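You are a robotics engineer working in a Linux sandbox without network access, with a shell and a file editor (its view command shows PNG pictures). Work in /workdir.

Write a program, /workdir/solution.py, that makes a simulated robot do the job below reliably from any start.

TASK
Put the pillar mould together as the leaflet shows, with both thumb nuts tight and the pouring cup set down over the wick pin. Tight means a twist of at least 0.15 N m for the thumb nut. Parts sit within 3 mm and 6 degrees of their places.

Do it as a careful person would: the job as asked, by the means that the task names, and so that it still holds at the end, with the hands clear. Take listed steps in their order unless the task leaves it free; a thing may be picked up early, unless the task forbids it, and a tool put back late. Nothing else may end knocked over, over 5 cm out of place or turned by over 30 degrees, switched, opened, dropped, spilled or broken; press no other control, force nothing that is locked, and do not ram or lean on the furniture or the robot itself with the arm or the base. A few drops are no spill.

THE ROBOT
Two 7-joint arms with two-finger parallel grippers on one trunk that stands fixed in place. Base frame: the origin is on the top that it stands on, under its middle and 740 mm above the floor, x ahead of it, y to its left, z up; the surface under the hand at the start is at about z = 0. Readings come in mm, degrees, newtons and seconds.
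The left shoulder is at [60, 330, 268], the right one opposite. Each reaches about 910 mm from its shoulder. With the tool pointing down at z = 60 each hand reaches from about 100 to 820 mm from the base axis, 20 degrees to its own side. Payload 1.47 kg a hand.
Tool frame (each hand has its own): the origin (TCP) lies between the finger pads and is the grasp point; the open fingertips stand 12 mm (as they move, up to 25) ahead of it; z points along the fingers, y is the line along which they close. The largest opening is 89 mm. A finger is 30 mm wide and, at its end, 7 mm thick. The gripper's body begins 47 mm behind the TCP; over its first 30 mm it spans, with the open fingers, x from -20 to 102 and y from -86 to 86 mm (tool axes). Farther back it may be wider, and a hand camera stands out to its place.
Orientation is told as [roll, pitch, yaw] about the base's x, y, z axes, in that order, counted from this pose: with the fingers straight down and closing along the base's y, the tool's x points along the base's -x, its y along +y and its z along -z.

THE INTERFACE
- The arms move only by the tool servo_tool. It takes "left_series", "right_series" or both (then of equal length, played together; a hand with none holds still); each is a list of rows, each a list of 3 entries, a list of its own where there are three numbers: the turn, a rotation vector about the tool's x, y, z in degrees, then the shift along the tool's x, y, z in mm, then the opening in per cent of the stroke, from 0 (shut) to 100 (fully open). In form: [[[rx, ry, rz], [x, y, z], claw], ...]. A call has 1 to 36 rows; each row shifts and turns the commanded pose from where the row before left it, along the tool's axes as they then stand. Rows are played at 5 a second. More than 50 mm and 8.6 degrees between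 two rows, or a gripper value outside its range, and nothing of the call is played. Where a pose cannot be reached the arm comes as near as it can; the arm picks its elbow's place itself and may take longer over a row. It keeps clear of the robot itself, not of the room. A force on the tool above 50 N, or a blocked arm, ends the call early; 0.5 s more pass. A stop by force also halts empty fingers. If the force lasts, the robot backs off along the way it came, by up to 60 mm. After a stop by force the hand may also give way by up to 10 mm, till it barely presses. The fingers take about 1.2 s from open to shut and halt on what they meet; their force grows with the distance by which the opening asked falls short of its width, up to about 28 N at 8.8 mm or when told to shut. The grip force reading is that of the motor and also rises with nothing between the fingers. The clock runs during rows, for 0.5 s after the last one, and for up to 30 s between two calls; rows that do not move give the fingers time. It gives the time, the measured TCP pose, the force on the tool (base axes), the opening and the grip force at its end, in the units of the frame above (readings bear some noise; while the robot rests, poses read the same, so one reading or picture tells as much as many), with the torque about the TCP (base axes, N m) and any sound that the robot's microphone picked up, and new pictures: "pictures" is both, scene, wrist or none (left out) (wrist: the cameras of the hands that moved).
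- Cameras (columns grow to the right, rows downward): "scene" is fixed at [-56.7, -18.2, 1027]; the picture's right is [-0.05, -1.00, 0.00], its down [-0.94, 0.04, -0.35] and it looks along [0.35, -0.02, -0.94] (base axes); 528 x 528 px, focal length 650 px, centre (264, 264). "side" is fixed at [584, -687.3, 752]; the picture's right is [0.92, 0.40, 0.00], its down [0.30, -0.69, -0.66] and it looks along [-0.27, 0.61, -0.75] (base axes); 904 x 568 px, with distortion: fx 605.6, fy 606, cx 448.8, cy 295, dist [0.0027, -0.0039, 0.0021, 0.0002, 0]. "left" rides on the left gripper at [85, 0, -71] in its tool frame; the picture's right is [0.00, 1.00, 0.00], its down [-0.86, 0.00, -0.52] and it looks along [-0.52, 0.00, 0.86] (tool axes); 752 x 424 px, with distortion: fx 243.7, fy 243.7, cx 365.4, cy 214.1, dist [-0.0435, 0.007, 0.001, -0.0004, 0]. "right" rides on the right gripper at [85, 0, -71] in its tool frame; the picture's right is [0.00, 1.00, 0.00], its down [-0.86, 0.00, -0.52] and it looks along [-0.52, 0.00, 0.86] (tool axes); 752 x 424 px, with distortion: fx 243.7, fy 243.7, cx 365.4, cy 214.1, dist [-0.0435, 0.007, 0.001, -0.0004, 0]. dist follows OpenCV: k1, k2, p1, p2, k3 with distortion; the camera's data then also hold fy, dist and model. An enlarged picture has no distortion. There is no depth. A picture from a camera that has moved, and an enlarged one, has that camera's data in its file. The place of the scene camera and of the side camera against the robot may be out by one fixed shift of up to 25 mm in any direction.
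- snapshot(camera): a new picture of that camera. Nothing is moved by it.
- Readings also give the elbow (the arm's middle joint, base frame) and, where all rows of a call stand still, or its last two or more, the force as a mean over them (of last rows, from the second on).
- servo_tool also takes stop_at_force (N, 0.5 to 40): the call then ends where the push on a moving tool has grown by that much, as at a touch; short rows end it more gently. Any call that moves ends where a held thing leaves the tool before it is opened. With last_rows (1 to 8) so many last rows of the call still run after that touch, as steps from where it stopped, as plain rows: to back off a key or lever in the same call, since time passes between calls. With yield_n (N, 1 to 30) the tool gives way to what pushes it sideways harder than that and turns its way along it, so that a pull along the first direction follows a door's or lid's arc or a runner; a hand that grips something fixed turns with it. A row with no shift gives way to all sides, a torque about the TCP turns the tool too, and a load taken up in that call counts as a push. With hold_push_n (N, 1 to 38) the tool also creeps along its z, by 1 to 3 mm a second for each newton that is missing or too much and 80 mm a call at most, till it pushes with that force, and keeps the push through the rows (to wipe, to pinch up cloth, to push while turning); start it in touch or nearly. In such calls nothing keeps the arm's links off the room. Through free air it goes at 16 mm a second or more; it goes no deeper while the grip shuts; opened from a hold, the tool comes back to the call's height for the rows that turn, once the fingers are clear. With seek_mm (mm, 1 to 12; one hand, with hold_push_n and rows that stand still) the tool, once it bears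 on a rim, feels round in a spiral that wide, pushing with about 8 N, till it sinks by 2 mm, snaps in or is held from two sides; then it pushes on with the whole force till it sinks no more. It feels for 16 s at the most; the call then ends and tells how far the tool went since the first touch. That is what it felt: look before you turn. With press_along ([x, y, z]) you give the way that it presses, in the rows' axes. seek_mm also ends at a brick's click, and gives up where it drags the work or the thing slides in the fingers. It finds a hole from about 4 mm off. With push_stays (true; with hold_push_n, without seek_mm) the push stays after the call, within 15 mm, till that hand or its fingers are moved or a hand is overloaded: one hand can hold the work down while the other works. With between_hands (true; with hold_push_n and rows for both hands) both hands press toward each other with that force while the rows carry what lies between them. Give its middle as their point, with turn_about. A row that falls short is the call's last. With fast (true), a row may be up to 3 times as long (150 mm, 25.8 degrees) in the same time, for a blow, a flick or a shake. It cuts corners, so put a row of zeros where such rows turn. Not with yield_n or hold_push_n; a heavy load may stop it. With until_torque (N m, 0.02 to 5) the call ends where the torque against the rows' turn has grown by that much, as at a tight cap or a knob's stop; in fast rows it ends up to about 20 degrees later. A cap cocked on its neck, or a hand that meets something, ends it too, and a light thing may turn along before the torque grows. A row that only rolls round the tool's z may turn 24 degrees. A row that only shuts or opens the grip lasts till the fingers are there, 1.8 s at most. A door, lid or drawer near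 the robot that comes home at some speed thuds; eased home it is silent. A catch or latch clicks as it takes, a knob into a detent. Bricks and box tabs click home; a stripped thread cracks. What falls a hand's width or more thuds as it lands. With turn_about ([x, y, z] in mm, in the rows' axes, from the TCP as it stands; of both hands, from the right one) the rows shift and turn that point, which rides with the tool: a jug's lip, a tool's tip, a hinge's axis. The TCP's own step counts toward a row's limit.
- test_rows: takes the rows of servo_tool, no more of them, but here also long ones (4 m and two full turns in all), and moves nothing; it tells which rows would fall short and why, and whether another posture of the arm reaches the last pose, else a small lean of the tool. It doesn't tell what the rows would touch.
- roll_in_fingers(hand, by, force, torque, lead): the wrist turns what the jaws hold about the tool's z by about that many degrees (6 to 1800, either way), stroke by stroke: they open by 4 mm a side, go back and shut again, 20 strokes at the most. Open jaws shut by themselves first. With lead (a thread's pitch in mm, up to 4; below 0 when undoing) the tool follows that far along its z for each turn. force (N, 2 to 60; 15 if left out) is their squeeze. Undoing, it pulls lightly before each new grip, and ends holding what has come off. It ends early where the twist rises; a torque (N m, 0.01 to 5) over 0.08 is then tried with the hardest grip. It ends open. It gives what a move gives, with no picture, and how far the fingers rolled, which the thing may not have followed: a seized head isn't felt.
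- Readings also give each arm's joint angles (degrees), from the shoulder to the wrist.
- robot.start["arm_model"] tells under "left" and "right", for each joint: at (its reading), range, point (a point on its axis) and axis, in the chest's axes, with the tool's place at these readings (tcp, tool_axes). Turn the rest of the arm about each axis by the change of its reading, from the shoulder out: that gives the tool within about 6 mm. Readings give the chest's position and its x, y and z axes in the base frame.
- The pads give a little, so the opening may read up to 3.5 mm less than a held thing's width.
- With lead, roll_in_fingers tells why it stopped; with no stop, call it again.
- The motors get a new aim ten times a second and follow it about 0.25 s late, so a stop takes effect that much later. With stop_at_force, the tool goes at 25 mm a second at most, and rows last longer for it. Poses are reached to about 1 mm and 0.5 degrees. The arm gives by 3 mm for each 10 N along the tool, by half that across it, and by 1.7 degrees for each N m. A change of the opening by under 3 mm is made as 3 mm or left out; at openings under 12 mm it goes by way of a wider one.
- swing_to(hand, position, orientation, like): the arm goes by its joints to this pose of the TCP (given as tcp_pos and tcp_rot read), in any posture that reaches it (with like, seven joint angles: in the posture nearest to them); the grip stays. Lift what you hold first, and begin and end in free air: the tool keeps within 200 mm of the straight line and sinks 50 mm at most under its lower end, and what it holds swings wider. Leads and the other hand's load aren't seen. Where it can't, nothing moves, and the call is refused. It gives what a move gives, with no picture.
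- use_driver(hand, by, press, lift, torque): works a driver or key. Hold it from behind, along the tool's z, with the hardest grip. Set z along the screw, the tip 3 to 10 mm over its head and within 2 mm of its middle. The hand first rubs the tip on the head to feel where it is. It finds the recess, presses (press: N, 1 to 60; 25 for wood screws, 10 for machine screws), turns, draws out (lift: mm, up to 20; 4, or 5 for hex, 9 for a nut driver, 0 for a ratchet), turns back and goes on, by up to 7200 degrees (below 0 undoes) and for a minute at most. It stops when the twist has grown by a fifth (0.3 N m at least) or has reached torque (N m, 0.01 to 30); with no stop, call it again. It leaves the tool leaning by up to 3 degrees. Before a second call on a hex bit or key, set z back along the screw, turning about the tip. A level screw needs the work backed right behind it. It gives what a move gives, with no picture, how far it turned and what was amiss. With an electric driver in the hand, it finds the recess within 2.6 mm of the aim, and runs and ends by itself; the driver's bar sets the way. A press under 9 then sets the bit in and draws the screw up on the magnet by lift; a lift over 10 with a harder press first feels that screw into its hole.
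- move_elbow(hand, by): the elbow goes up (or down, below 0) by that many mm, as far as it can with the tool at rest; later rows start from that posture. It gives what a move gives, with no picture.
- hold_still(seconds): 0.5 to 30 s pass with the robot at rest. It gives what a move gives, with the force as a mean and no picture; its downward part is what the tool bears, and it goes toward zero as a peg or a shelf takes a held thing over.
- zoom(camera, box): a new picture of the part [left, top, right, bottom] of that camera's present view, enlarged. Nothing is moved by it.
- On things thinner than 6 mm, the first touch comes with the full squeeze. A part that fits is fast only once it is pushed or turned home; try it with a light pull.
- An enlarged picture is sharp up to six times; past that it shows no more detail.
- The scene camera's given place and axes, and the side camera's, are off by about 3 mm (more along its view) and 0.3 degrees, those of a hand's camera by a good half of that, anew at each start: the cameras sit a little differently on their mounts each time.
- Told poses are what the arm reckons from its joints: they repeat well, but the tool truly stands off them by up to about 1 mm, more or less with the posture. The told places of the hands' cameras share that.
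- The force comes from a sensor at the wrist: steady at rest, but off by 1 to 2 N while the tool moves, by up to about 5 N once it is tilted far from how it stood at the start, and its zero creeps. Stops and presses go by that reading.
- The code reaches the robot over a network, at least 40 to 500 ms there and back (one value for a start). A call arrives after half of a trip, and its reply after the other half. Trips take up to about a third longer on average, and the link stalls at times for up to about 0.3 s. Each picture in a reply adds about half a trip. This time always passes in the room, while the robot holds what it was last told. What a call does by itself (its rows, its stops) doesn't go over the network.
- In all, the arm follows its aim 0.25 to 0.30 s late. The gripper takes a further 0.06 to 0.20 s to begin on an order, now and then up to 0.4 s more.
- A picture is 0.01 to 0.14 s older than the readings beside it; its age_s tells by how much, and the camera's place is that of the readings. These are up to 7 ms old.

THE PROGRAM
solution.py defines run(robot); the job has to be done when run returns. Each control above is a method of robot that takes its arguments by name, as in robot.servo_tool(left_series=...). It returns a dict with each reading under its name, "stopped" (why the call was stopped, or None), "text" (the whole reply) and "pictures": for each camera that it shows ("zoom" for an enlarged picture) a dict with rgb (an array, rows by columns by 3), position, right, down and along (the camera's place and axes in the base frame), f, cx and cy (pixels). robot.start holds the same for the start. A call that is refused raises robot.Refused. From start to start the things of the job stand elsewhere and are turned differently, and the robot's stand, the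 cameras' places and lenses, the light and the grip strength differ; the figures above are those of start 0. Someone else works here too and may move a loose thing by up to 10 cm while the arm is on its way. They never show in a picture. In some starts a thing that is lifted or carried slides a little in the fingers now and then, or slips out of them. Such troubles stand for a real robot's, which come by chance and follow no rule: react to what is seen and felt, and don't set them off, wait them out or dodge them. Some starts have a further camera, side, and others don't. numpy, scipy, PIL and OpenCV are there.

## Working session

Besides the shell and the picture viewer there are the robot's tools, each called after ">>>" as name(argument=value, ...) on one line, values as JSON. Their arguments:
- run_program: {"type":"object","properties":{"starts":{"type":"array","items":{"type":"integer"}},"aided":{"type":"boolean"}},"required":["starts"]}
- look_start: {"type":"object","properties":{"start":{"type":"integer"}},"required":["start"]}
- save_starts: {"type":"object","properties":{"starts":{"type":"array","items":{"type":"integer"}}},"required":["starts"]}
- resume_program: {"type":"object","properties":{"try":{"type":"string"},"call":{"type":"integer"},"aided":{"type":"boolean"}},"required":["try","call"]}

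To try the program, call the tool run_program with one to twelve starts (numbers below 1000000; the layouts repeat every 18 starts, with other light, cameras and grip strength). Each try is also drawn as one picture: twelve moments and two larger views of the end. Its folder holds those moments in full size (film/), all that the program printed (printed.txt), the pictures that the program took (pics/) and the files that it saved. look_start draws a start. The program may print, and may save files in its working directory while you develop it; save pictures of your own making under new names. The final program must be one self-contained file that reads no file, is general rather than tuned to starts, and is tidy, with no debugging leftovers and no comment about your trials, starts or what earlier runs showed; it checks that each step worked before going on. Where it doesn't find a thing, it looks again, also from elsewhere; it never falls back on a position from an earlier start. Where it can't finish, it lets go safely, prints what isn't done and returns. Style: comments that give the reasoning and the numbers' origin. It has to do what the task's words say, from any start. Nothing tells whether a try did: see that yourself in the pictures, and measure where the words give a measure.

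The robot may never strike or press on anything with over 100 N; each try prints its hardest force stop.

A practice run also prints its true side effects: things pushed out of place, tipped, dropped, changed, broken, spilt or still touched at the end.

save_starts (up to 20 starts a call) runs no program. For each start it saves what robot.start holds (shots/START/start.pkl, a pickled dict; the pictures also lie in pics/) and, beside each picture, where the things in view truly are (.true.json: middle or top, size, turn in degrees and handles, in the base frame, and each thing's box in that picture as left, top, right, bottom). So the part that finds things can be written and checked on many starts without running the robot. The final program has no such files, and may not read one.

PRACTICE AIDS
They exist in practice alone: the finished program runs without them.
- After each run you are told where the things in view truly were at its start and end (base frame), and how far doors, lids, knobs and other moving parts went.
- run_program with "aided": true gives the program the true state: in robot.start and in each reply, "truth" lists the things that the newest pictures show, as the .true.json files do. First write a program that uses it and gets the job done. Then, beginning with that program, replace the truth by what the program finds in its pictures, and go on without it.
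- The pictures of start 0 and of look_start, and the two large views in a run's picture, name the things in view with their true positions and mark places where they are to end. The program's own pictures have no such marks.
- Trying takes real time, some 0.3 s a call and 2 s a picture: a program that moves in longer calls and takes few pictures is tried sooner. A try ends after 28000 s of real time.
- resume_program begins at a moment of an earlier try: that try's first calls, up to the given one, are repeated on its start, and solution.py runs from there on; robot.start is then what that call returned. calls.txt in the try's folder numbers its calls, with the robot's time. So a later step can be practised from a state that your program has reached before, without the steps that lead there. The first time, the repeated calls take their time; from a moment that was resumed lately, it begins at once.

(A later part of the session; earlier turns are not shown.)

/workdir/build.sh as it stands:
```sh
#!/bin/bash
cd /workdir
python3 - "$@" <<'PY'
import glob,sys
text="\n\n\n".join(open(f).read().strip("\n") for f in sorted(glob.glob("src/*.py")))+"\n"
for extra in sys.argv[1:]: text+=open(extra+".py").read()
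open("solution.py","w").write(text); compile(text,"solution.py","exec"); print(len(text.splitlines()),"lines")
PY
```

```bash
cd /workdir && cat src/60_rig.py src/80_job.py
```

```text
# ----------------------------------------------------------------------------------------
# Long moves
# ----------------------------------------------------------------------------------------

# Poses for the left hand (x, y, z, yaw); the right hand's are their mirror images.
PARKING = (440, 400, 400, 180)
# The cameras look toward the robot, then toward each other, then away from the robot.
LOOKOUTS = [(400, 220, 330, 180), (430, 260, 300, 270), (360, 200, 300, 45)]


class Rig:
    """Both hands and the bench before them. One hand works while the other is parked."""

    def __init__(self, robot):
        self.hands = [Hand(robot, "right"), Hand(robot, "left")]
        for hand, other in zip(self.hands, self.hands[::-1]):
            hand.other = other
            hand.parked = next(hand.arm.postures(hand.own(*PARKING)))
        self.bench = Bench(self.hands)

    @staticmethod
    def above(hand, tool):
        return raised(tool, hand.load and hand.load.at(tool))

    def rise(self, hand):
        if not alike(self.above(hand, hand.aim), hand.aim, 5, 1):
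            hand.move(self.above(hand, hand.aim))

    def swing_over(self, hand, tool):
        """Go to the travelling height above tool, in a posture that leads straight down to it."""
        planner, top = Planner(self.bench), self.above(hand, tool)
        self.rise(hand)
        joints, _ = planner.way_down(hand, top, tool, hand.other.joints)
        try:
            if joints is None:
                raise OutOfReach(f"the {hand.name} arm has no posture for a pose")
            if abs(joints - hand.joints).max() < 4:
                hand.move(top)
            elif not self.swing_clear_of_things(planner, hand, top, joints):
                raise OutOfReach(f"the {hand.name} arm finds no way to a pose")
            if not alike(top, tool, 30, 1) and not hand.reaches(tool):
                raise OutOfReach(f"the {hand.name} arm cannot come down there")
        except OutOfReach:
            hand.shunned.append(tool)
            if hand.load:
                hand.shunned.append(hand.load.origin @ hand.load.grasp.pose)
            raise

    @staticmethod
    def swing_clear_of_things(planner, hand, goal, joints):
        """Swing straight to the posture if that way is open, else by a way high up."""
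        def obstacles(route):
            postures = [hand.joints, *(posture for _, posture in route)]
            return sum(not planner.swing_clear(hand, *leg) for leg in zip(postures, postures[1:]))

        def swing_along(route):
            return all(hand.swing(*stop) for stop in route)

        end = (goal, joints)
        if not obstacles([end]) and swing_along([end]):
            return True
        lift = shift(0, 0, 140)  # takes a load above the leaflet
        ends = [(lift @ pose, hand.arm.follow(posture, lift @ pose))
                for pose, posture in ((hand.aim, hand.joints), end)]
        up, down = ([stop] if stop[1] is not None else [] for stop in ends)
        vias = [(via, posture) for via in (hand.own(*LOOKOUTS[0]), hand.own(*PARKING))
                for posture in hand.arm.postures(via)]
        via = min(vias, key=lambda via: obstacles([via, end]))
        routes = [[via, end], [*up, *down, end], [*up, via, *down, end]]
        return any(swing_along(route) for route in sorted(routes, key=obstacles))

    def travel(self, hand, goal):
        if not alike(hand.aim, goal, 0.1, 0.1):
            self.swing_over(hand, goal)
        if not alike(hand.aim, goal, 0.1, 0.1):
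            hand.move(goal)

    def park(self, hand):
        self.travel(hand, hand.own(*PARKING))

    def viewpoints(self, hand, point):
        """Poses from which the hand sees the point from all round, in the order of its wrist.

        The camera looks back past the fingers, toward the tool's -x. So where the hand
        cannot stand right over the point, it backs off along +x.
        """
        planner, found = Planner(self.bench), []
        for yaw in range(0, 360, 20):
            for back in (0, 60, 120):
                tool = pointing_down((*point[:2], 195), yaw) @ shift(back, 0, 0)
                joints, _ = planner.way_down(hand, tool, tool, hand.other.parked)
                if (joints is not None and not hand.shuns(tool)
                        and gripper_gap(tool, STROKE, planner.cloud) > 10):
                    found.append((joints[6], tool))
                    break
        return [tool for _, tool in sorted(found, key=lambda item: item[0])]

    def take_viewpoint(self, hand, point, choose):
        """Go to the viewpoint that choose picks from those left; False if the hand gets to none."""
        for _ in range(4):
            poses = self.viewpoints(hand, point)
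            if poses:
                self.park(hand.other)
                with contextlib.suppress(OutOfReach):
                    self.travel(hand, choose(poses))
                    return True
        return False

    def look_round(self, hand, points, margin):
        """Close views of the points from three sides, as far as the hand gets there."""
        views = []
        for share in (0.15, 0.5, 0.85):
            if (self.take_viewpoint(hand, np.mean(points, axis=0),
                                    lambda poses: poses[int(share * len(poses))])
                    and not any(alike(view.tool, hand.pose, 10, 10) for view in views)):
                views.append(hand.look_at(points, margin))
        return views

    def go_across(self, hand, point, tool):
        """Bring the hand, or else the other, to where it sees the point from well aside of
        tool's camera. Returns the hand that got there."""
        def unsuited(pose):
            return (abs(angle_between(pose[:3, 0], tool[:3, 0] - tool[:3, 2]) - 75)
                    + math.dist(place(pose)[:2], point[:2]) / 3)

        for looker in (hand, hand.other):
            if self.take_viewpoint(looker, point, lambda poses: min(poses, key=unsuited)):
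                return looker
        raise OutOfReach("neither hand gets to a place from which to look")

    def look_across(self, hand, part, tool):
        """A close view of the part that, together with one from tool, gives height and tilt."""
        return self.go_across(hand, part.middle, tool).look_at(part.corners, 15)
# ----------------------------------------------------------------------------------------
# The job
# ----------------------------------------------------------------------------------------

TIGHT = 0.21  # N m: the task's 0.15 with room for the sensor's error; much more makes the pads slip
MOST_SETBACKS = 16  # at any one task
MOST_HUNTS = 3  # searches of the whole bench that find nothing
RUN_UP = 20.0  # the fingers go this far along their own length to a part, and from it
# Where a part does not go in, it is tried at these offsets: along the line of sight, in
# which the pictures are least sure, and across it. Each chamfer takes up about 1.5 mm.
POKES = [(0, 0), (1.5, 0), (-1.5, 0), (0, 1.5), (0, -1.5), (3.2, 0), (-3.2, 0), (0, 3), (0, -3)]


class Job:
    def __init__(self, robot):
        self.robot, self.rig = robot, Rig(robot)
        self.scout, self.bench, self.hands = Scout(self.rig), self.rig.bench, self.rig.hands
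        self.calibrated = self.checked = False
        self.unsure = False  # whether things may have moved since they were last looked over
        self.tight = set()  # of steps

    def tasks(self):
        """What is left to do, in the leaflet's order: (words, action, its arguments)."""
        tasks = [] if self.calibrated else [("find the parts", self.get_bearings)]
        for step in STEPS:
            if step not in self.bench.fitted:
                tasks.append((f"fit the {step.name}", self.fit_part, step))
            if step.shape is NUT and step not in self.tight:
                tasks.append((f"tighten the {step.name}", self.tighten, step))
        return tasks + ([] if self.checked else [("check the wick pin", self.check_pin)])

    def run(self):
        try:
            self.work()
            print("The mould is put together, both nuts are tight and the cup is on.")
        except GiveUp as reason:
            print(f"Giving up: {reason}. Not done: {', '.join(task[0] for task in self.tasks())}.")
        self.withdraw()

    def work(self):
        setbacks, mending = collections.Counter(), False
        while self.tasks():
            words, action, *arguments = self.tasks()[0]
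            try:
                if mending:
                    self.recover()
                    mending = False
                else:
                    action(*arguments)
            except (Setback, self.robot.Refused) as setback:
                print(f"Setback while trying to {words}: {setback}.")
                mending = True
                self.unsure |= (not isinstance(setback, OutOfReach)
                                or any(hand.load for hand in self.hands))
                setbacks[words] += 1
                if setbacks[words] > MOST_SETBACKS:
                    raise GiveUp("too many setbacks") from None

    # -- tasks ----------------------------------------------------------------------------

    def get_bearings(self):
        self.scout.find_base()
        for hand in self.hands[::-1]:
            self.scout.calibrate(hand)
        self.bench.site, self.calibrated = self.bench.base.pose, True
        self.scout.survey()

    def fit_part(self, step):
        lean = np.zeros(3)  # of the wick pin's top, over which the cup has to go
        if step.shape is CUP:
            lean[:2] = self.scout.sight_pin()[0].axis[:2] * PIN_LENGTH
        hand, seat = self.fetch(step)
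        try:
            self.insert(hand, step, seat, lean)
        except Setback:
            # A part that slips out right over its place may well land on it.
            hand.rest(1.5)
            if hand.load or math.dist(place(hand.pose)[:2], place(self.bench.base.pose)[:2]) > 70:
                raise
        self.release(hand)
        if not self.scout.inspect(step, seat):
            raise Setback(f"the {step.name} is not on its seat")

    def tighten(self, step):
        """Run the nut down its stud till it takes the torque, and check that it is down."""
        bench, seat = self.bench, shift(0, 0, -THREAD_LENGTH) @ step.seats[0]
        down, planner = Part(NUT, bench.base.pose @ seat), Planner(bench, without=step)
        hand, grasp = min(itertools.product(self.hands, grasps_from_above(NUT)), key=lambda way:
                          planner.cost(way[0], down, way[1])
                          + math.dist(place(way[0].pose), down.middle) / 100)
        self.rig.park(hand.other)
        self.rig.swing_over(hand, down.pose @ grasp.pose)
        hand.set_opening(grasp.width + 12)
        height = bench.fitted[step][2, 3] - seat[2, 3]
        # The hand drifts a little with each stroke and takes the loose mould along. So it makes
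        # two turns at a time and is then set again, a little toward the mould's own place:
        # the more so, the better the nut is on its thread.
        for _ in range(10):
            self.scout.sight_base(hand)
            lowest = place(bench.base.pose @ seat @ grasp.pose)
            back = place(bench.site @ seat @ grasp.pose) - lowest
            lowest += unit(back) * max(0, min(np.linalg.norm(back) - 0.4, 2.5 - height / 2))
            # The fingers follow the thread down, but have to stay clear of the plate.
            tool = pointing_down(lowest + max(height, 2) * Z, heading(-hand.aim[:3, 0]))
            hand.move(at_height(tool, hand.aim[2, 3]))
            if not hand.feel(tool, 6):
                raise Setback(f"the fingers touched something beside the {step.name}")
            tight = hand.roll(720, TIGHT)
            height = hand.pose[2, 3] - lowest[2]
            if tight:
                break
        self.rig.rise(hand)
        if not (self.scout.inspect(step, seat) and tight
                and bench.fitted[step][2, 3] < seat[2, 3] + 2):
            raise Setback(f"the {step.name} has not come down tight on the plate")
        if step.name.startswith("second"):  # it has drawn the plate down: try the first again
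            self.tight.clear()
        self.tight.add(step)

    def check_pin(self):
        """The cup slides on the wick pin, and must not have drawn it up."""
        if not self.scout.pin_is_down():
            self.bench.fitted.pop(STEPS[0])
            raise GiveUp("the wick pin has been drawn out of its hole")
        self.checked = True

    # -- fetching -------------------------------------------------------------------------

    def free_seats(self, step):
        taken = [apply(pose, step.shape.middle) for done, pose in self.bench.fitted.items()
                 if done.shape is step.shape]
        return [seat for seat in step.seats
                if all(math.dist(apply(seat, step.shape.middle), spot) > 10 for spot in taken)]

    def plan(self, step, parts):
        """The best (cost, hand, grasp, seat, part) for the step; no hand if there is none."""
        def fitting(part, seats):
            return *Planner(self.bench, part).fitting(self.hands, part, seats), part

        seats = self.free_seats(step)
        if step.shape is HALF and len(parts) == len(seats) == 2:
            # The wrists turn less than a full turn, so it matters which half goes on which side.
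            pairs = [[fitting(part, [seat]) for part, seat in zip(parts, order)]
                     for order in (seats, seats[::-1])]
            plans = min(pairs, key=lambda pair: sum(min(plan[0], 50) for plan in pair))
        else:
            plans = [fitting(part, seats) for part in parts]
        return min(plans, key=lambda plan: plan[0])

    def fetch(self, step):
        """Take a part for the step, standing it up first if need be. Returns hand and seat."""
        for _ in range(6):
            parts = [part for part in self.bench.loose if part.shape is step.shape]
            if not parts:
                trouble = Setback if self.scout.vain_hunts < MOST_HUNTS else GiveUp
                raise trouble(f"the {step.name} is not to be found")
            # One that has fallen on the mould would be in the other's way.
            parts = [part for part in parts if self.bench.on_mould(part)] or parts
            _, hand, grasp, seat, part = self.plan(step, parts)
            if hand is None and step.shape is PIN and part.tilt > 70:  # its ends are alike
                part.turn_over()
                _, hand, grasp, seat, part = self.plan(step, parts)
            if hand is None:
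                self.stage(step, parts)
            elif self.pick(hand, part, grasp):
                return hand, seat
        raise Setback(f"the {step.name} does not come to lie so that it can be fitted")

    def stage(self, step, parts):
        """Bring one of the parts to where, and how, a hand can take it for the step."""
        for part in sorted(parts, key=lambda part: part.tilt):
            planner = Planner(self.bench, part)
            propped = part.shape is PIN and planner.propping(self.hands, part, step.seats)
            plan = propped or planner.staging(self.hands, part)
            if plan:
                hand, grasp, goal = plan
                if self.pick(hand, part, grasp):
                    self.set_down(hand, goal.pose, goal if propped else settled(goal))
                return
        for part in parts:
            if not part.views:
                return self.scout.doubt(part, part)
            plan = Planner(self.bench, part).shoving(self.hands, part)
            if plan:
                return self.shove(part, *plan)
        for hand in self.hands:  # what failed before deserves another chance now
            hand.shunned.clear()
        raise Setback(f"no hand gets at the {parts[0].shape.name}")

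    def shove(self, part, hand, push, way):
        """Slide a part that no grasp gets at into the open, and see how it has come to lie."""
        tool = part.pose @ push.pose
        self.rig.park(hand.other)
        self.rig.swing_over(hand, tool)
        hand.set_opening(0)
        hand.shunned.append(tool)  # should it fail, another push is tried
        if hand.feel(tool, 3):
            hand.feel(shift(way) @ tool, 5)  # more would drag the mould along
            part.pose = shift(place(hand.pose) - place(tool) - 5 * unit(way)) @ part.pose
            hand.feel(shift(-4 * unit(way)) @ hand.aim, 5)
        self.rig.rise(hand)
        hand.set_opening(STROKE)
        self.scout.doubt(part, part)

    def pick(self, hand, part, grasp):
        """Look at the part closely and take it; False if it lies so that the grasp won't do."""
        def tool(back=0.0):
            pose = part.pose @ grasp.pose
            if angle_between(pose[:3, 2], -Z) < 2.5:  # no more than the error of the pictures
                pose = about(place(pose), least_turn(pose[:3, 2], -Z)) @ pose
            return pose @ shift(0, 0, -back)

        def poised():
            """Above the part's top, from where the fingers come down and then go straight in."""
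            gap = lowest_point(tool(RUN_UP)) - part.skin[:, 2].max()
            return shift(0, 0, max(0, 12 - gap)) @ tool(RUN_UP)

        def will_do():
            return (alike(tool(), planned, 15, 12)
                    and Planner(self.bench, part).room(tool(), grasp.width) > 0.5)

        name, planned = part.shape.name, tool()
        views = [self.rig.look_across(hand, part, tool())]
        if not (self.scout.confirm(part, views, 8) and will_do()):
            return False
        self.rig.park(hand.other)
        self.rig.swing_over(hand, tool())
        hand.set_opening(grasp.width + PLAY)
        if not hand.feel(poised(), 4, step=10):
            hand.shunned.append(tool())
            raise Setback(f"something is in the way above the {name}")
        views.append(hand.look_at(part.corners, 10))
        if not (self.scout.confirm(part, views, 4) and will_do()):
            return False
        hand.move(poised())
        if hand.feel(tool(RUN_UP), 4):
            hand.feel(tool(), 4)
        if math.dist(place(hand.pose), place(tool())) > 3:
            hand.shunned.append(tool())
            raise Setback(f"the fingers touched something beside the {name}")
        if part.shape is PIN and part.tilt > 25 and not grasp.tip[:2].any():
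            # The fingertips have to bear on what the pin lies on, or they ride over it.
            hand.feel(shift(0, 0, -5) @ hand.aim, 3)
            hand.play([shift(0, 0, -1.2) @ hand.aim])
        hand.set_opening(0)
        # A rubber half gives by 4 mm.
        if not max(grasp.width - 5.5, 1.5) < hand.width < grasp.width + 1.3:
            hand.set_opening(grasp.width + PLAY)
            raise Setback(f"the fingers did not close on the {name}")
        hand.load = Load(part, grasp, hand.pose, hand.width)
        self.bench.loose.remove(part)
        if not hand.feel(shift(0, 0, 30) @ hand.aim, 15):
            raise Setback(f"the {name} does not come free")
        return True

    # -- placing --------------------------------------------------------------------------

    def insert(self, hand, step, seat, lean):
        bench = self.bench

        def tool(height, aside=0.0):
            return bench.base.pose @ seat @ shift(0, aside, height) @ inverse(hand.load.pose)

        def sight():
            self.scout.sight_load(hand)
            if hand.faces(place(bench.base.pose) + BASE_TOP * Z):  # a leaning hand may not
                self.scout.sight_base(hand)

        def lower(goal):
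            """Straight over the goal first, then down to it."""
            hand.move(at_height(goal, max(goal[2, 3], hand.aim[2, 3])))
            if not hand.feel(goal, 4):
                raise Setback(f"the {step.name} touched something above its place")

        # A half comes down a little outward, clear of its mate.
        aside, hover = 3.0 * (step.shape is HALF), step.entry + 9
        # In mm a row. A touch at more than 5 mm a second pivots the long pin in the fingers.
        pace = 1.0 if step.shape is PIN else 2.5
        self.rig.swing_over(hand, tool(0, aside))
        sight()
        if step.shape is PIN:
            # How far the pin stands out of the fingers is felt on the floor beside its hole.
            lower(tool(hover + 20, 9))
            if hand.feel(tool(step.entry - 25, 9), 2, pace):
                raise Setback("the wick pin does not reach the floor of the pocket")
            felt = at_height(hand.load.at(hand.pose).pose, BOARD_TOP + POCKET_FLOOR)
            hand.load.pose = inverse(hand.pose) @ felt
            hand.move(tool(hover, 9))
        lower(tool(hover, aside))
        ahead = unit((place(hand.pose @ hand.load.pose) - apply(hand.pose, CAMERA)) * (1, 1, 0))
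        # A nut that hangs on its stud by friction slides down to the thread once it is let go,
        # and the plate to its seat if a fingertip below it has caught on a half.
        gates = [(step.entry, 0, {NUT: 6, PLATE: 5.5}.get(step.shape, 1.5), np.eye(4))]
        if step.shape is CUP:
            # Over the pin's top first. From then on it stays on the pin, or it would draw it out.
            gates = [(step.entry, step.entry - 10, 1.5, shift(lean)), (7, 0, 1.5, np.eye(4))]
        for entry, end, tolerance, lead in gates:
            for along, across in POKES:
                sight()
                offset = lead @ shift(along * ahead + across * np.cross(Z, ahead))
                bias = hand.home_in(offset @ tool(entry + 1.5), place(hand.load.pose), step.push)
                if bias is not None:
                    hand.feel(bias @ offset @ tool(end - 3), step.push, pace)
                if hand.pose[2, 3] < tool(end + tolerance)[2, 3]:
                    break
                hand.move(at_height(hand.aim, tool(entry + 7.5)[2, 3]))
            else:
                if entry == step.entry:
                    raise Setback(f"the {step.name} does not go home")

    def set_down(self, hand, pose, result):
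        """Lower the load toward that pose till it touches, and let go."""
        tool = pose @ inverse(hand.load.pose)
        self.rig.swing_over(hand, tool)
        hand.feel(shift(0, 0, -6) @ tool, 3)
        self.bench.loose.append(result)
        self.release(hand)

    def release(self, hand):
        if hand.load:
            width, hand.load = hand.load.grasp.width, None
            hand.set_opening(width + PLAY)
            hand.feel(hand.aim @ shift(0, 0, -RUN_UP - 10), 8, step=10)
        self.rig.rise(hand)

    # -- setbacks -------------------------------------------------------------------------

    def empty_hands(self):
        """Put back what a hand still holds, and bring both up to the travelling height."""
        for hand in self.hands:
            if hand.load:
                origin = Part(hand.load.shape, hand.load.origin)
                self.set_down(hand, origin.pose, origin)
            self.rig.rise(hand)

    def recover(self):
        """Look everything over: a part may have landed on its seat, or knocked another one off."""
        self.empty_hands()
        if self.calibrated and self.unsure:
            scout, fitted = self.scout, self.bench.fitted
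            scout.find_base()
            scout.survey()
            done = [step for step in STEPS if step in fitted]
            # While the next part is astray, it may lie on the fitted ones and hide them.
            if all(map(self.account_for, [step for step in STEPS if step not in fitted][:1])):
                for step in done:
                    if step.shape is done[-1].shape and not step.shape.is_round:
                        scout.inspect(step, fitted[step])
        self.unsure = False

    def account_for(self, step):
        """If the step's part is missing, look for it on its seat and then all over."""
        scout = self.scout
        for seat in self.free_seats(step)[:1 + (step.shape is HALF)]:
            if scout.missing(step.shape):
                scout.inspect(step, seat)
        if scout.missing(step.shape) and scout.vain_hunts < MOST_HUNTS:
            scout.hunt(step.shape)
        return not scout.missing(step.shape)

    def withdraw(self):
        """Leave with the hands empty and clear, whatever has happened."""
        for action in (self.empty_hands, self.empty_hands,
                       *(functools.partial(self.rig.park, hand) for hand in self.hands)):
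            try:
                action()
            except (Setback, self.robot.Refused) as setback:
                print(f"Setback while withdrawing: {setback}.")


def run(robot):
    Job(robot).run()
```

```bash
cd /workdir && head -5 runs/062_start214/calls.txt | cut -c1-250; grep -n -i -E "reach|refus|short|left the" runs/062_start214/calls.txt | cut -c1-330 | head -20; echo; grep -n -i -E "refus|short|left the" runs/062_start220/calls.txt | cut -c1-400 | head; echo;  grep -n -i -E "refus|short|left the" runs/062_start215/calls.txt | cut -c1-400 | head; cat runs/062_start214/printed.txt | cut -c1-200 | head -20
```

```text
1 4.2 s swing_to
2 8.4 s swing_to
3 9.4 s swing_to
4 10.6 s hold_still
5 10.8 s snapshot


Setback while trying to fit the first thumb nut: the thumb nut has slipped out of the fingers.
Setback while trying to fit the second thumb nut: the thumb nut has slipped out of the fingers.
Setback while trying to fit the second thumb nut: the right arm fell short of a pose.
Setback while trying to fit the second thumb nut: the right arm fell short of a pose.
Setback while trying to fit the second thumb nut: the right arm fell short of a pose.
The mould is put together, both nuts are tight and the cup is on.
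```

```bash
cd /workdir && cat src/70_scout.py; cat dbg.py
```

```text
# ----------------------------------------------------------------------------------------
# The leaflet's steps
# ----------------------------------------------------------------------------------------

class Step:
    """One part of the leaflet. seats are its equally good poses in the base's frame; entry is
    how far above its seat it first meets the mould; push is the force that seats it."""

    def __init__(self, name, shape, seats, entry, push):
        self.name, self.shape, self.seats, self.entry, self.push = name, shape, seats, entry, push


def at_level(z, step, x=0.0):
    """Seats at z above the pocket's floor, turned in steps of so many degrees."""
    return [shift(x, 0, POCKET_FLOOR + z) @ spin for spin in around(step)]


HOLE_DEPTH = 15.0    # of the pin's hole, as felt with the pin
THREAD_LENGTH = 6.5  # a nut drops freely to this far above the plate, as counted in turns
# The pocket is 1.2 mm wider than both halves; they share that play.
HALF_SEATS = [seat @ shift(0, 0.25, 0) for seat in at_level(0, 180)]
# The collar lies on the halves' shoulders, the plate on their tops, the cup 7 deep in the plate.
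STEPS = [
    Step("wick pin", PIN, at_level(-HOLE_DEPTH, 30), HOLE_DEPTH, 4),
    Step("first mould half", HALF, HALF_SEATS, 8, 8),
    Step("second mould half", HALF, HALF_SEATS, 8, 8),
    Step("clamp collar", COLLAR, at_level(40, 180), 40, 8),
    Step("top plate", PLATE, at_level(80, 180), 23, 8),
    Step("first thumb nut", NUT, at_level(88 + THREAD_LENGTH, 30, STUD_SPAN), 8.5, 10),
    Step("second thumb nut", NUT, at_level(88 + THREAD_LENGTH, 30, -STUD_SPAN), 8.5, 10),
    Step("pouring cup", CUP, at_level(81, 30), 29, 4),
]


# ----------------------------------------------------------------------------------------
# Finding things
# ----------------------------------------------------------------------------------------

class Scout:
    """Keeps the picture of the bench up to date."""

    def __init__(self, rig):
        self.rig, self.bench, self.hands = rig, rig.bench, rig.hands
        self.disproved = []  # parts as they were wrongly thought to lie
        self.patches = []    # (colour, place) of what the last survey could not make out
        self.vain_hunts = 0

    def look_out(self, lookout):
        # A hand that has reached across to the other's side has to make way first.
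        for hand in sorted(self.hands, key=lambda hand: hand.side * hand.pose[1, 3]):
            self.rig.travel(hand, hand.own(*lookout))
            if hand.claw < 100:  # shut fingers stand in the middle of the picture
                hand.set_opening(STROKE)
        return {hand: hand.look_around() for hand in self.hands}

    @staticmethod
    def likely_places(model, views, area):
        """The best few (hand, guess) for a part that is known by its edges alone."""
        guesses = [(score, hand, guess) for hand, view in views.items()
                   for score, guess in poses_by_edges(model, view, area)]
        for _, hand, guess in sorted(guesses, key=lambda item: -item[0])[:5]:
            yield hand, guess

    def find_base(self):
        """Make sure that the base is where it was, or else find it."""
        bench, model = self.bench, Part(BASE, shift(0, 0, BOARD_TOP))
        for lookout in LOOKOUTS:
            views = self.look_out(lookout)
            for hand, guess in itertools.chain(
                    [(hand, bench.base) for hand in views if bench.base],
                    self.likely_places(model, views, (160, -350, 600, 350))):
                stack = [Part(step.shape, guess.pose @ seat) for step, seat in bench.fitted.items()]
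                base, share = fit(guess, [hand.look_at(guess.corners, 20)], RESTING, 8, stack)
                if share > 0.5:
                    bench.set_base(resting(BASE, turn(Z, heading(base.pose[:3, 0])), base.middle,
                                           BOARD_TOP))
                    return
        raise GiveUp("the mould base is not to be seen")

    def calibrate(self, hand):
        """Find how the camera sits on the hand, from three sides of the base, which stays put."""
        views = self.rig.look_round(hand, self.bench.base.skin[::20], 8)
        if len(views) < 3:
            raise Setback(f"the {hand.name} hand does not get round the mould base")
        base, share = fit(self.bench.base, views, LEVEL, 8, calibrate=hand.camera)
        if share < 0.6:
            hand.camera.fix = np.eye(4)
            raise Setback("the pictures of the base do not agree")
        self.bench.set_base(base)

    def sight_base(self, hand, *on_it):
        """Measure the base from where the hand is: it may have been shifted, and the arm's
        small errors vary with its posture."""
        bench = self.bench
        view = hand.look_at(bench.base.skin[::20], 8)
        held = [hand.load.at(view.tool)] if hand.load else []
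        others = [*bench.parts(without=bench.base), *held, *on_it]
        base, share = fit(bench.base, [view], LEVEL, 3, others)
        if share < 0.8:
            base, share = max((base, share), fit(bench.base, [view], LEVEL, 12, others),
                              key=lambda result: result[1])
        if share < 0.5:
            raise Setback("the mould base is not where it was")
        bench.set_base(base)
        return view

    def look_over_mould(self):
        """Bring the nearer hand to where it sees the mould well, unless one is there."""
        middle = self.bench.base.middle
        hand = min(self.hands, key=lambda hand: math.dist(place(hand.pose), middle))
        if math.dist(place(hand.pose), (*middle[:2], 195)) > 70 or hand.pose[2, 2] > -0.95:
            return self.rig.go_across(hand, middle, hand.pose)
        return hand

    def sight_pin(self):
        """The wick pin as it stands in its hole, where it may lean by 2 degrees; the share of its
        edges that are borne out; and two views. In one alone, a pin that lies may seem to stand."""
        bench, hand = self.bench, self.look_over_mould()
        first, first_base = self.sight_base(hand), bench.base.pose
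        views = [first, self.sight_base(self.rig.go_across(hand, bench.base.middle, hand.pose))]
        first.told = bench.base.pose @ inverse(first_base) @ first.told  # both agree on the base
        foot, others = bench.base.pose @ STEPS[0].seats[0], bench.parts(without=STEPS[0])
        pin, share = max((fit(Part(PIN, foot @ turn(X, a) @ turn(Y, b)), views,
                              (0.1, 0.1, 0.1, 0.7, 0.7, 0.1), 2.2, others, frame=foot)
                          for a, b in itertools.product((0, 0.9, -0.9, 1.8, -1.8), repeat=2)
                          if math.hypot(a, b) < 2.2),
                         key=lambda result: result[1])
        return pin, share, views

    def pin_is_down(self):
        """Whether the wick pin ends where it should, and not a hole's depth higher."""
        pin, _, views = self.sight_pin()
        others = self.bench.parts(without=STEPS[0])
        high, _ = fit(pin.moved(shift(HOLE_DEPTH * pin.axis)), views, (1,) * 6, 1.8, others)
        found = [Edges(high, view, others, 0.7, False) for view in views]
        # The bright pin has clear edges; the faint ones of the things behind it do not count.
        beyond = np.concatenate([edges.hits(high.pose, 0.7)[edges.local[:, 2] > PIN_LENGTH - 11]
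                                 for edges in found])
        return beyond.sum() < 0.5 * max(len(beyond), 20)

    def missing(self, shape):
        return (sum(step.shape is shape for step in STEPS)
                - sum(part.shape is shape for part in self.bench.parts()))

    def survey(self):
        """Find the loose parts, from one lookout after the other till none is missing."""
        known, self.bench.loose, self.patches = self.bench.loose, [], []
        for lookout in LOOKOUTS:
            views = self.look_out(lookout)
            known = [part for part in known if not self.recognise(part, views)]
            self.patches += [(part.shape.colour, part.middle) for part in known]
            self.find_stand(views)
            self.find_coloured(views)
            self.find_plate(views)
            if not any(self.missing(step.shape) for step in STEPS):
                return

    def review(self, part, views, reach):
        """A part's pose after new views, and the share of its edges that these bear out."""
        others = self.bench.parts(without=part)
        found, share = refit(part, part.views + views, reach, others)
        if part.views:
            found.views, share = part.views, fit(found, views, (0.5,) * 6, 1.8, others)[1]
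        return found, share

    def recognise(self, part, views):
        """Whether the part is seen to lie as it did; it is then noted."""
        for hand in sorted(views, key=lambda hand: math.dist(views[hand].eye, part.middle)):
            if self.missing(part.shape):
                found, share = self.review(part, [hand.look_at(part.corners, 10)], 4)
                if share > (0.6 if part.shape is PIN else 0.75):
                    self.note(found)
                    return True
        return False

    def fits_in(self, part):
        """Whether there is room for the part there, above the table and beside the known ones."""
        return self.bench.buries(part.skin).mean() < 0.3 and not any(
            other.shape is part.shape and math.dist(other.middle, part.middle) < 10
            for other in self.bench.parts())

    def note(self, part):
        """Add a part to the loose ones, unless that place is taken by a known one."""
        bench = self.bench
        if not self.missing(part.shape) or not self.fits_in(part):
            return
        if part.shape in (PIN, COLLAR, PLATE) and part.tilt > 90:  # both ways up are alike
            part.turn_over()
        part.pose = bench.bedded(part)
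        bench.loose.append(part)
        if part.shape in (COLLAR, PLATE) and not bench.fitted:  # these are laid out on two bars
            for x in (42, -42):
                bar = Part(BAR, at_height(levelled(part).pose @ shift(x, 0, 0), BOARD_TOP))
                if all(math.dist(bar.middle, prop.middle) > 10 for prop in bench.props):
                    bench.props.append(bar)

    def glimpse(self, part):
        """Note a part that one picture suggests, unless a closer look has disproved that before."""
        if any(other.shape is part.shape and math.dist(other.middle, part.middle) < 15
               for other in self.disproved):
            self.patches.append((part.shape.colour, part.middle))
        else:
            self.note(part)

    def search_area(self):
        x, y = place(self.bench.site)[:2]
        return 60, y - 480, x + 240, y + 480

    def find_stand(self, views):
        """Find the wick pin in its stand, 3 mm above the board. The stand is fixed to that."""
        def holds_pin(stand):
            return self.recognise(Part(PIN, stand.pose @ shift(0, 0, 3)), views)

        props, model = self.bench.props, Part(STAND, shift(0, 0, BOARD_TOP))
        known = [prop for prop in props if prop.shape is STAND]
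        if known:
            holds_pin(known[0])
        elif self.missing(PIN):
            for hand, guess in self.likely_places(model, views, self.search_area()):
                stand, share = fit(guess, [hand.look_at(guess.corners, 20)], LEVEL, 6)
                props.append(stand)  # it hides the pin's foot
                if share > 0.6 and holds_pin(stand):
                    return
                props.remove(stand)

    def find_coloured(self, views):
        bench = self.bench
        for shapes, z in (([HALF], 40), ([COLLAR], 20), ([NUT, CUP], 20)):
            tried = []
            while any(map(self.missing, shapes)):
                spots = [(math.dist(point, view.eye), hand, point) for hand, view in views.items()
                         for point, area in blobs(view, shapes[0].colour, z, bench.parts())
                         if area > 100 and bench.may_hold_a_part(point)
                         and all(h is not hand or math.dist(point, p) > 10 for h, p in tried)]
                if not spots:
                    break
                _, hand, point = min(spots, key=lambda spot: spot[0])
                tried.append((hand, point))
                view = hand.look_at(point, shapes[-1].radius + 25)
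                part, score = max((pose_by_colour(shape, [view], point[:2], bench.support,
                                                  bench.parts()) for shape in shapes),
                                  key=lambda result: result[1])
                if score > 0.62:
                    self.glimpse(part)
                else:
                    self.patches.append((shapes[0].colour, point))

    def find_plate(self, views):
        """The plate is as grey as the board, so it is known by its edges alone."""
        if not self.missing(PLATE):
            return
        model = Part(PLATE, shift(0, 0, BOARD_TOP + 4))  # on its bars or on the board
        for hand, guess in self.likely_places(model, views, self.search_area()):
            if self.missing(PLATE):
                part, share = fit(guess, [hand.look_at(guess.corners, 20)], (10, 10, 6, 2, 2, 10),
                                  6, self.bench.parts())
                if share > 0.6:
                    self.glimpse(part)

    def examine(self, shape, spot, radius, guesses=()):
        """Look all round a spot for a part that may lie any way at all, and then all round
        what is found there, more closely. True if that shows the part."""
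        known, points, margin = self.bench.parts(), [np.r_[spot[:2], 40]], radius
        for least_share in (0.5, 0.6):
            spot, views = np.mean(points, axis=0), []
            for hand in sorted(self.hands, key=lambda hand: -hand.side * spot[1]):
                if len(views) < 2:
                    views += self.rig.look_round(hand, points, margin)
            if len(views) < 2:
                return False
            guesses = [*guesses, *search(shape, views, self.bench, spot, radius)]
            results = [refit(guess, views, 4, known) for guess in guesses if self.fits_in(guess)]
            for part, share in sorted(results, key=lambda result: -result[1]):
                part, ends = slid_along(part, views, known) if shape is PIN else (part, True)
                if ends and share > least_share and self.bench.bears(part):
                    break
            else:
                return False
            points, margin, radius, guesses = part.corners, 25, shape.radius + 25, [part]
        part, _ = refit(part, views, 2, known)
        part.views = views
        self.note(part)
        return part in self.bench.loose

    def hunt(self, shape):
        """Search closely where a part was lost, where its colour shows, and then everywhere."""
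        bench, searched = self.bench, []
        spots = [hand.lost_at for hand in self.hands if hand.lost_at is not None]
        for hand in self.hands:
            hand.lost_at = None
        spots += [point for colour, point in self.patches if colour == shape.colour]
        spots += [apply(bench.site, (x, y, 0))
                  for y in (0, -170) for x in (0, 180, -180, 360, -360)]
        for spot in spots:
            if all(math.dist(spot[:2], other[:2]) > 50 for other in searched):
                searched.append(spot)
                if self.examine(shape, spot, 125):
                    return
        self.vain_hunts += 1
        self.disproved.clear()

    def confirm(self, part, views, reach):
        """Refine a loose part's pose from close views. If they leave doubt, the part is looked
        for anew from all round, and False returned."""
        found, share = self.review(part, views, reach)
        # A part may be taken to lie tilted, and three in four of its edges still agree.
        if share > (0.5 if part.views or part.shape is PIN else 0.72 if found.tilt < 5 else 0.82):
            part.pose = self.bench.bedded(found)
            return True
        if part.views:  # it was made out well before, so the viewpoint may be at fault
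            for hand in self.hands:
                hand.shunned.append(views[-1].tool)
        self.doubt(part, found)
        return False

    def doubt(self, part, guess):
        """Forget how a loose part was thought to lie, and find it anew from all round."""
        self.bench.loose.remove(part)
        if not self.examine(part.shape, part.middle, part.shape.radius + 50, [guess]):
            self.disproved.append(part)
            raise Setback(f"the {part.shape.name} is not where it was")

    def sight_load(self, hand):
        """Measure how the load sits in the fingers now: it may have slid or pivoted."""
        load = hand.load
        skin = load.at(hand.pose).skin[::10]
        view = hand.look_at([skin, skin - 15 * Z], 8)
        pads, held = view.tool @ shift(0, 0, 15), view.tool @ load.pose @ load.squash()
        # A long thin pin looks much the same at any depth. So it gets less leeway, and a
        # later guess has to beat an earlier one by more.
        spread, margin = (((0.3, 1, 0.3, 0.5, 0.1, 0.1), 0.15) if load.shape is PIN
                          else ((3, 1, 3, 0.5, 5, 0.5), 0.03))
        guesses = [(held, 1)] + [
            (shift(-drop * Z) @ pads @ turn(Y, angle) @ inverse(pads) @ held, 4)
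            for angle in (0, 10, -10, 22, -22) for drop in (0, 5, -5, 10, -10, 17, 24)]
        best, to_beat = None, 0.48
        for guess, reach in guesses:
            part, share = fit(Part(load.shape, guess), [view], spread, reach, self.bench.parts(),
                              frame=pads)
            if share > to_beat:
                best, to_beat = part, share + margin
            if share > 0.78:
                break
        if best:
            load.pose = inverse(view.tool) @ best.pose @ inverse(load.squash())
        elif load.shape is not PIN:  # held crosswise, the pin hides behind the fingers
            raise Setback(f"the {load.shape.name} is not in the fingers as it should be")

    def inspect(self, step, seat):
        """Check that the step's part is on that seat, and keep account of it.

        The limits leave a third of the task's 3 mm and 6 degrees to the pictures' error.
        """
        bench, hand = self.bench, self.look_over_mould()
        bench.fitted.pop(step, None)
        if step.shape is PIN:
            if self.sight_pin()[1] > 0.55:
                bench.fitted[step] = seat
            return step in bench.fitted
        with contextlib.suppress(Setback):  # a part that lies askew on the mould hides the base
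            self.sight_base(hand, Part(step.shape, bench.base.pose @ seat))
        guess, others = Part(step.shape, bench.base.pose @ seat), bench.parts()
        views = [hand.look_at(guess.corners, 10)]
        for attempt in range(3):
            if attempt == 1:
                views.append(self.rig.look_across(hand, guess, hand.pose))
            if attempt == 2:
                part, share = fit(guess, views, FREE, 12, others)
            else:
                part, share = fit(guess, views, (2, 2, 2, 2, 2, 2), 3, others)
            if step.shape is NUT:  # it may sit anywhere on its thread
                top = step.seats[0][2, 3]
                seat = at_height(seat, np.clip(part.pose[2, 3] - BOARD_TOP,
                                               top - THREAD_LENGTH, top))
            nominal = Part(step.shape, bench.base.pose @ seat)
            error = rotation_vector(inverse(nominal.pose) @ part.pose)[:3 - step.shape.is_round]
            if (share > 0.6 and math.dist(part.middle, nominal.middle) < 2
                    and np.linalg.norm(error) < 4):
                bench.fitted[step] = seat
                return True
        if share > 0.6:
            self.note(part)
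        return False


# ======== development hooks (not part of the final program) ========
import time as _time, pickle as _pickle, traceback as _tb, sys as _sys
from PIL import Image as _Image
np.set_printoptions(precision=2, suppress=True, linewidth=200)
_N = {"call": 0, "fit": 0}
_SAVE = []
_TRUTH = {}
_LOG = []
_print = print
def print(*a):
    _LOG.append(" ".join(map(str, a))); _print(*a)
def _log(*a): _LOG.append(" ".join(map(str, a)))
def _v(a, n=1): return "(" + ",".join(f"{x:.{n}f}" for x in a) + ")"
def _desc(p):
    return f"{p.shape.name} {_v(p.middle, 2)} yaw {heading(p.pose[:3,0]):.2f} tilt {p.tilt:.2f}"
def _who():
    f = _sys._getframe(2); names = []
    while f and len(names) < 2:
        if not f.f_code.co_name.startswith(("_", "<", "play", "run", "refit")): names.append(f.f_code.co_name)
        f = f.f_back
    return "<".join(names)
class _Spy:
    def __init__(s, robot): s.r = robot; s.start = robot.start; s.Refused = robot.Refused
    def __getattr__(s, name):
        def call(**kw):
            try: r = getattr(s.r, name)(**kw)
            except s.Refused as e:
                _log(f"   REFUSED {name} {_who()} {_v(kw.get('position', ()),0)} {_v(kw.get('orientation', ()),0)} {_v(kw.get('like', ()),0)} {e}"); raise
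            _N["call"] += 1
            if name in ("zoom", "snapshot"):
                for t in r.get("truth") or []: _TRUTH[t["name"]] = [u for u in r["truth"] if u["name"] == t["name"]]
                return r
            if name == "test_rows":
                _log(f"#{_N['call']} test_rows {r['text'][:300]}"); return r
            for n in ("left", "right"):
                if kw.get("hand") == n or n + "_series" in kw:
                    opt = {k: v for k, v in kw.items() if k not in ("hand", "like", "position", "orientation") and "series" not in k}
                    extra = [l for l in r["text"].split("\n") if not l.startswith(("left_", "right_", "t:", "chest", "left joints", "right joints", "stopped"))]
                    _log(f"#{_N['call']} t{r['t']:.0f} {_who()} {n[0].upper()} {_v(r[n+'_tcp_pos'])} {_v(r[n+'_tcp_rot'])} F{_v(r[n+'_ft_force'])} Tz{r[n+'_torque'][2]} w{r[n+'_width']}"
                          + (f" q{[round(v) for v in r[n+'_joint angles']]}" if name == "swing_to" else "") + "".join(f" {k[:4]}={v}" for k, v in opt.items())
                          + ((" TOUCH" if "as much as was asked" in r["stopped"] else f" STOP {r['stopped'].split('):')[-1][:60]}") if r["stopped"] else "") + (f" {extra}" if extra else ""))
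            return r
        return call
_fit = fit
def fit(part, views, spread, reach, others=(), frame=None, calibrate=None):
    fix0 = [v.camera.fix.copy() for v in views]
    out, share = _fit(part, views, spread, reach, others, frame, calibrate)
    who = _who()
    if "pose_by_colour" not in who:
        _N["fit"] += 1
        d = inverse(frame if frame is not None else shift(part.middle))
        m = d @ out.pose @ inverse(part.pose) @ inverse(d)
        _log(f"   fit{_N['fit']} {who} {_desc(out)} share {share:.2f} moved {_v(place(m))} {_v(rotation_vector(m))}"
              + (f" fix {place(calibrate.fix)} {rotation_vector(calibrate.fix)}" if calibrate else ""))
        _SAVE.append(dict(n=_N["fit"], who=who, shape=part.shape.name, pose=part.pose, out=out.pose, share=share, spread=spread, reach=reach, frame=frame,
                          others=[(o.shape.name, o.pose) for o in others], views=[(v._id, f, v.camera.fix.copy()) for v, f in zip(views, fix0)]))
    return out, share
_pbc = pose_by_colour
def pose_by_colour(shape, views, xy, support, others=()):
    out, score = _pbc(shape, views, xy, support, others)
    _N["fit"] += 1
    _log(f"   fit{_N['fit']} by_colour {np.array(xy)} {_desc(out)} score {score:.2f}")
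    _SAVE.append(dict(n=_N["fit"], who="colour", shape=shape.name, pose=out.pose, out=out.pose, share=score, xy=xy,
                      others=[(o.shape.name, o.pose) for o in others], views=[(v._id, v.camera.fix.copy(), v.camera.fix.copy()) for v in views]))
    return out, score
_search = search
def search(shape, views, bench, centre, radius):
    t = _time.process_time(); out = _search(shape, views, bench, centre, radius); known = bench.parts()
    _N["fit"] += 1
    truth = [(u["centre"], u["yaw"], u["tilt"]) for u in _TRUTH.get(shape.name, [])]
    _log(f"   fit{_N['fit']} SEARCH {shape.name} at {_v(centre,0)} r{radius:.0f} {len(views)} views {len(out)} guesses cpu {_time.process_time()-t:.1f} truth {truth}")
    first = out[0].pose if out else shift(centre)
    _SAVE.append(dict(n=_N["fit"], who="search", shape=shape.name, pose=first, out=first, share=0, centre=centre, radius=radius, truth=truth,
                      others=[(o.shape.name, o.pose) for o in known], views=[(v._id, v.camera.fix.copy(), v.camera.fix.copy()) for v in views]))
    return out
_note = Scout.note
def _note2(self, part):
    n = len(self.bench.loose); _note(self, part)
    _log(f"   {'NOTED' if len(self.bench.loose) > n else 'not noted'} {_who()} {_desc(part)} truth {[(u['centre'], u['yaw'], u['tilt']) for u in _TRUTH.get(part.shape.name, [])]}")
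Scout.note = _note2
_staging = Planner.staging
def _staging2(self, hands, part):
    t = _time.process_time(); plan = _staging(self, hands, part)
    _log(f"   STAGING {_desc(part)} -> " + (f"{plan[0].name} w{plan[1].width} c{plan[1].cost:.1f} {_desc(plan[2])}" if plan else "none") + f" cpu {_time.process_time()-t:.0f}")
    _N["fit"] += 1
    _SAVE.append(dict(n=_N["fit"], who="staging", shape=part.shape.name, pose=part.pose, out=part.pose, views=[], others=[(o.shape.name, o.pose) for o in self.bench.parts(without=part)]))
    return plan
Planner.staging = _staging2
_propping = Planner.propping
def _propping2(self, hands, part, seats):
    t = _time.process_time(); plan = _propping(self, hands, part, seats)
    _log(f"   PROPPING {_desc(part)} -> " + (f"{plan[0].name} tip {_v(plan[1].tip)} {_desc(plan[2])}" if plan else "none") + f" cpu {_time.process_time()-t:.0f}")
    return plan
Planner.propping = _propping2
_VIEWS = []
_vinit = View.__init__
def _view_init(self, picture, camera, tool=None, width=None, gain=None):
    _vinit(self, picture, camera, tool, width, gain)
    self._id = len(_VIEWS)
    pic = dict(picture); pic["rgb"] = cv2.imencode(".png", np.ascontiguousarray(picture["rgb"]))[1]
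    _VIEWS.append((pic, camera.name, tool, width, self.gain, _N["call"]))
View.__init__ = _view_init
_run = run
def run(robot):
    t = _time.process_time()
    try:
        _run(_Spy(robot))
    except Exception:
        _log(_tb.format_exc()); print("CRASH", _tb.format_exc().strip().split("\n")[-1])
    print("cpu", round(_time.process_time() - t), "pictures", len(_VIEWS), "calls", _N["call"])
    open("log.txt", "w").write("\n".join(_LOG) + "\n")
    _pickle.dump((_VIEWS, _SAVE), open("fits.pkl", "wb"))
```

```bash
cd /workdir && ./build.sh dbg
```

```text
2725 lines
```

>>> run_program(starts=[214,215,220], aided=true)

```text
start 214: the program ran to its end; ended at 920 s after 427 calls; force stops 0; side effects: none; picture: runs/063_start214/film.png
truly, at the start (base frame, mm): wick pin middle [363.0, 130.0, 75.0], turned -90.0 degrees; mould half middle [205.0, 46.0, 49.0], turned 154.0 degrees; mould half middle [186.0, 189.0, 49.0], turned -45.0 degrees; clamp collar middle [248.0, -240.0, 21.0], turned -90.0 degrees; top plate middle [353.0, -240.0, 21.0], turned -90.0 degrees; pouring cup middle [410.0, 225.0, 25.0], turned -105.0 degrees; thumb nut middle [447.0, -15.0, 16.0], turned 105.0 degrees; thumb nut middle [471.0, -273.0, 16.0], turned 17.0 degrees; pillar mould leaflet middle [601.0, -59.0, 133.0], turned -90.0 degrees; mould base middle [313.0, -20.0, 70.0], turned -90.0 degrees; grey work board middle [323.0, -20.0, 17.0], turned -90.0 degrees
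truly, at the end (base frame, mm): wick pin middle [313.0, -20.0, 75.0], turned -119.0 degrees; mould half middle [302.0, -20.0, 67.0], turned 90.0 degrees; mould half middle [324.0, -20.0, 67.0], turned -90.0 degrees; clamp collar middle [313.0, -20.0, 71.0], turned -90.0 degrees; top plate middle [313.0, -20.0, 111.0], turned 90.0 degrees; pouring cup middle [313.0, -20.0, 124.0], turned 45.0 degrees; thumb nut middle [313.0, -76.0, 122.0], turned 176.0 degrees; thumb nut middle [313.0, 36.0, 122.0], turned 148.0 degrees
The mould is put together, both nuts are tight and the cup is on.
cpu 28 pictures 107 calls 427

start 215: the program ran to its end; ended at 1100 s after 510 calls; force stops 0; side effects: none; picture: runs/063_start215/film.png
truly, at the start (base frame, mm): wick pin middle [363.0, 80.0, 75.0], turned -90.0 degrees; mould half middle [266.0, 268.0, 49.0], turned 75.0 degrees; mould half middle [172.0, -18.0, 49.0], turned 160.0 degrees; clamp collar middle [248.0, -290.0, 21.0], turned -90.0 degrees; top plate middle [353.0, -290.0, 21.0], turned -90.0 degrees; pouring cup middle [274.0, 169.0, 25.0], turned 178.0 degrees; thumb nut middle [435.0, -76.0, 16.0], turned 118.0 degrees; thumb nut middle [357.0, -392.0, 16.0], turned -23.0 degrees; mould base middle [313.0, -70.0, 70.0], turned -90.0 degrees; grey work board middle [323.0, -70.0, 17.0], turned -90.0 degrees; pillar mould leaflet middle [594.0, -70.0, 133.0], turned -89.0 degrees
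truly, at the end (base frame, mm): wick pin middle [313.0, -70.0, 75.0], turned -120.0 degrees; mould half middle [324.0, -70.0, 67.0], turned -90.0 degrees; mould half middle [301.0, -70.0, 67.0], turned 90.0 degrees; clamp collar middle [313.0, -70.0, 71.0], turned 90.0 degrees; top plate middle [313.0, -70.0, 111.0], turned -90.0 degrees; pouring cup middle [313.0, -70.0, 124.0], turned 166.0 degrees; thumb nut middle [313.0, -126.0, 122.0], turned 100.0 degrees; thumb nut middle [313.0, -14.0, 122.0], turned 16.0 degrees
Setback while trying to fit the second mould half: the left arm has no posture for a pose.
Setback while trying to fit the second mould half: the left arm has no posture for a pose.
The mould is put together, both nuts are tight and the cup is on.
cpu 53 pictures 130 calls 510

start 220: the program ran to its end; ended at 1374 s after 529 calls; force stops 0; side effects: none; picture: runs/063_start220/film.png
truly, at the start (base frame, mm): wick pin middle [413.0, 230.0, 75.0], turned -90.0 degrees; mould half middle [239.0, -8.0, 49.0], turned 100.0 degrees; mould half middle [159.0, 262.0, 11.0], turned 56.0 degrees; clamp collar middle [298.0, -140.0, 21.0], turned -90.0 degrees; top plate middle [403.0, -140.0, 21.0], turned -90.0 degrees; pouring cup middle [401.0, 361.0, 25.0], turned 139.0 degrees; thumb nut middle [452.0, 187.0, 16.0], turned 151.0 degrees; thumb nut middle [460.0, -192.0, 16.0], turned -136.0 degrees; pillar mould leaflet middle [646.0, 83.0, 133.0], turned -92.0 degrees; mould base middle [363.0, 80.0, 70.0], turned -90.0 degrees; grey work board middle [373.0, 80.0, 17.0], turned -90.0 degrees
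truly, at the end (base frame, mm): wick pin middle [363.0, 79.0, 75.0], turned -122.0 degrees; mould half middle [374.0, 79.0, 67.0], turned -91.0 degrees; mould half middle [351.0, 80.0, 67.0], turned 89.0 degrees; clamp collar middle [362.0, 80.0, 71.0], turned -91.0 degrees; top plate middle [363.0, 79.0, 111.0], turned 88.0 degrees; pouring cup middle [363.0, 80.0, 124.0], turned 107.0 degrees; thumb nut middle [364.0, 135.0, 122.0], turned 44.0 degrees; thumb nut middle [361.0, 24.0, 122.0], turned -166.0 degrees
Setback while trying to fit the clamp collar: the clamp collar has slipped out of the fingers.
The mould is put together, both nuts are tight and the cup is on.
cpu 39 pictures 132 calls 529
```

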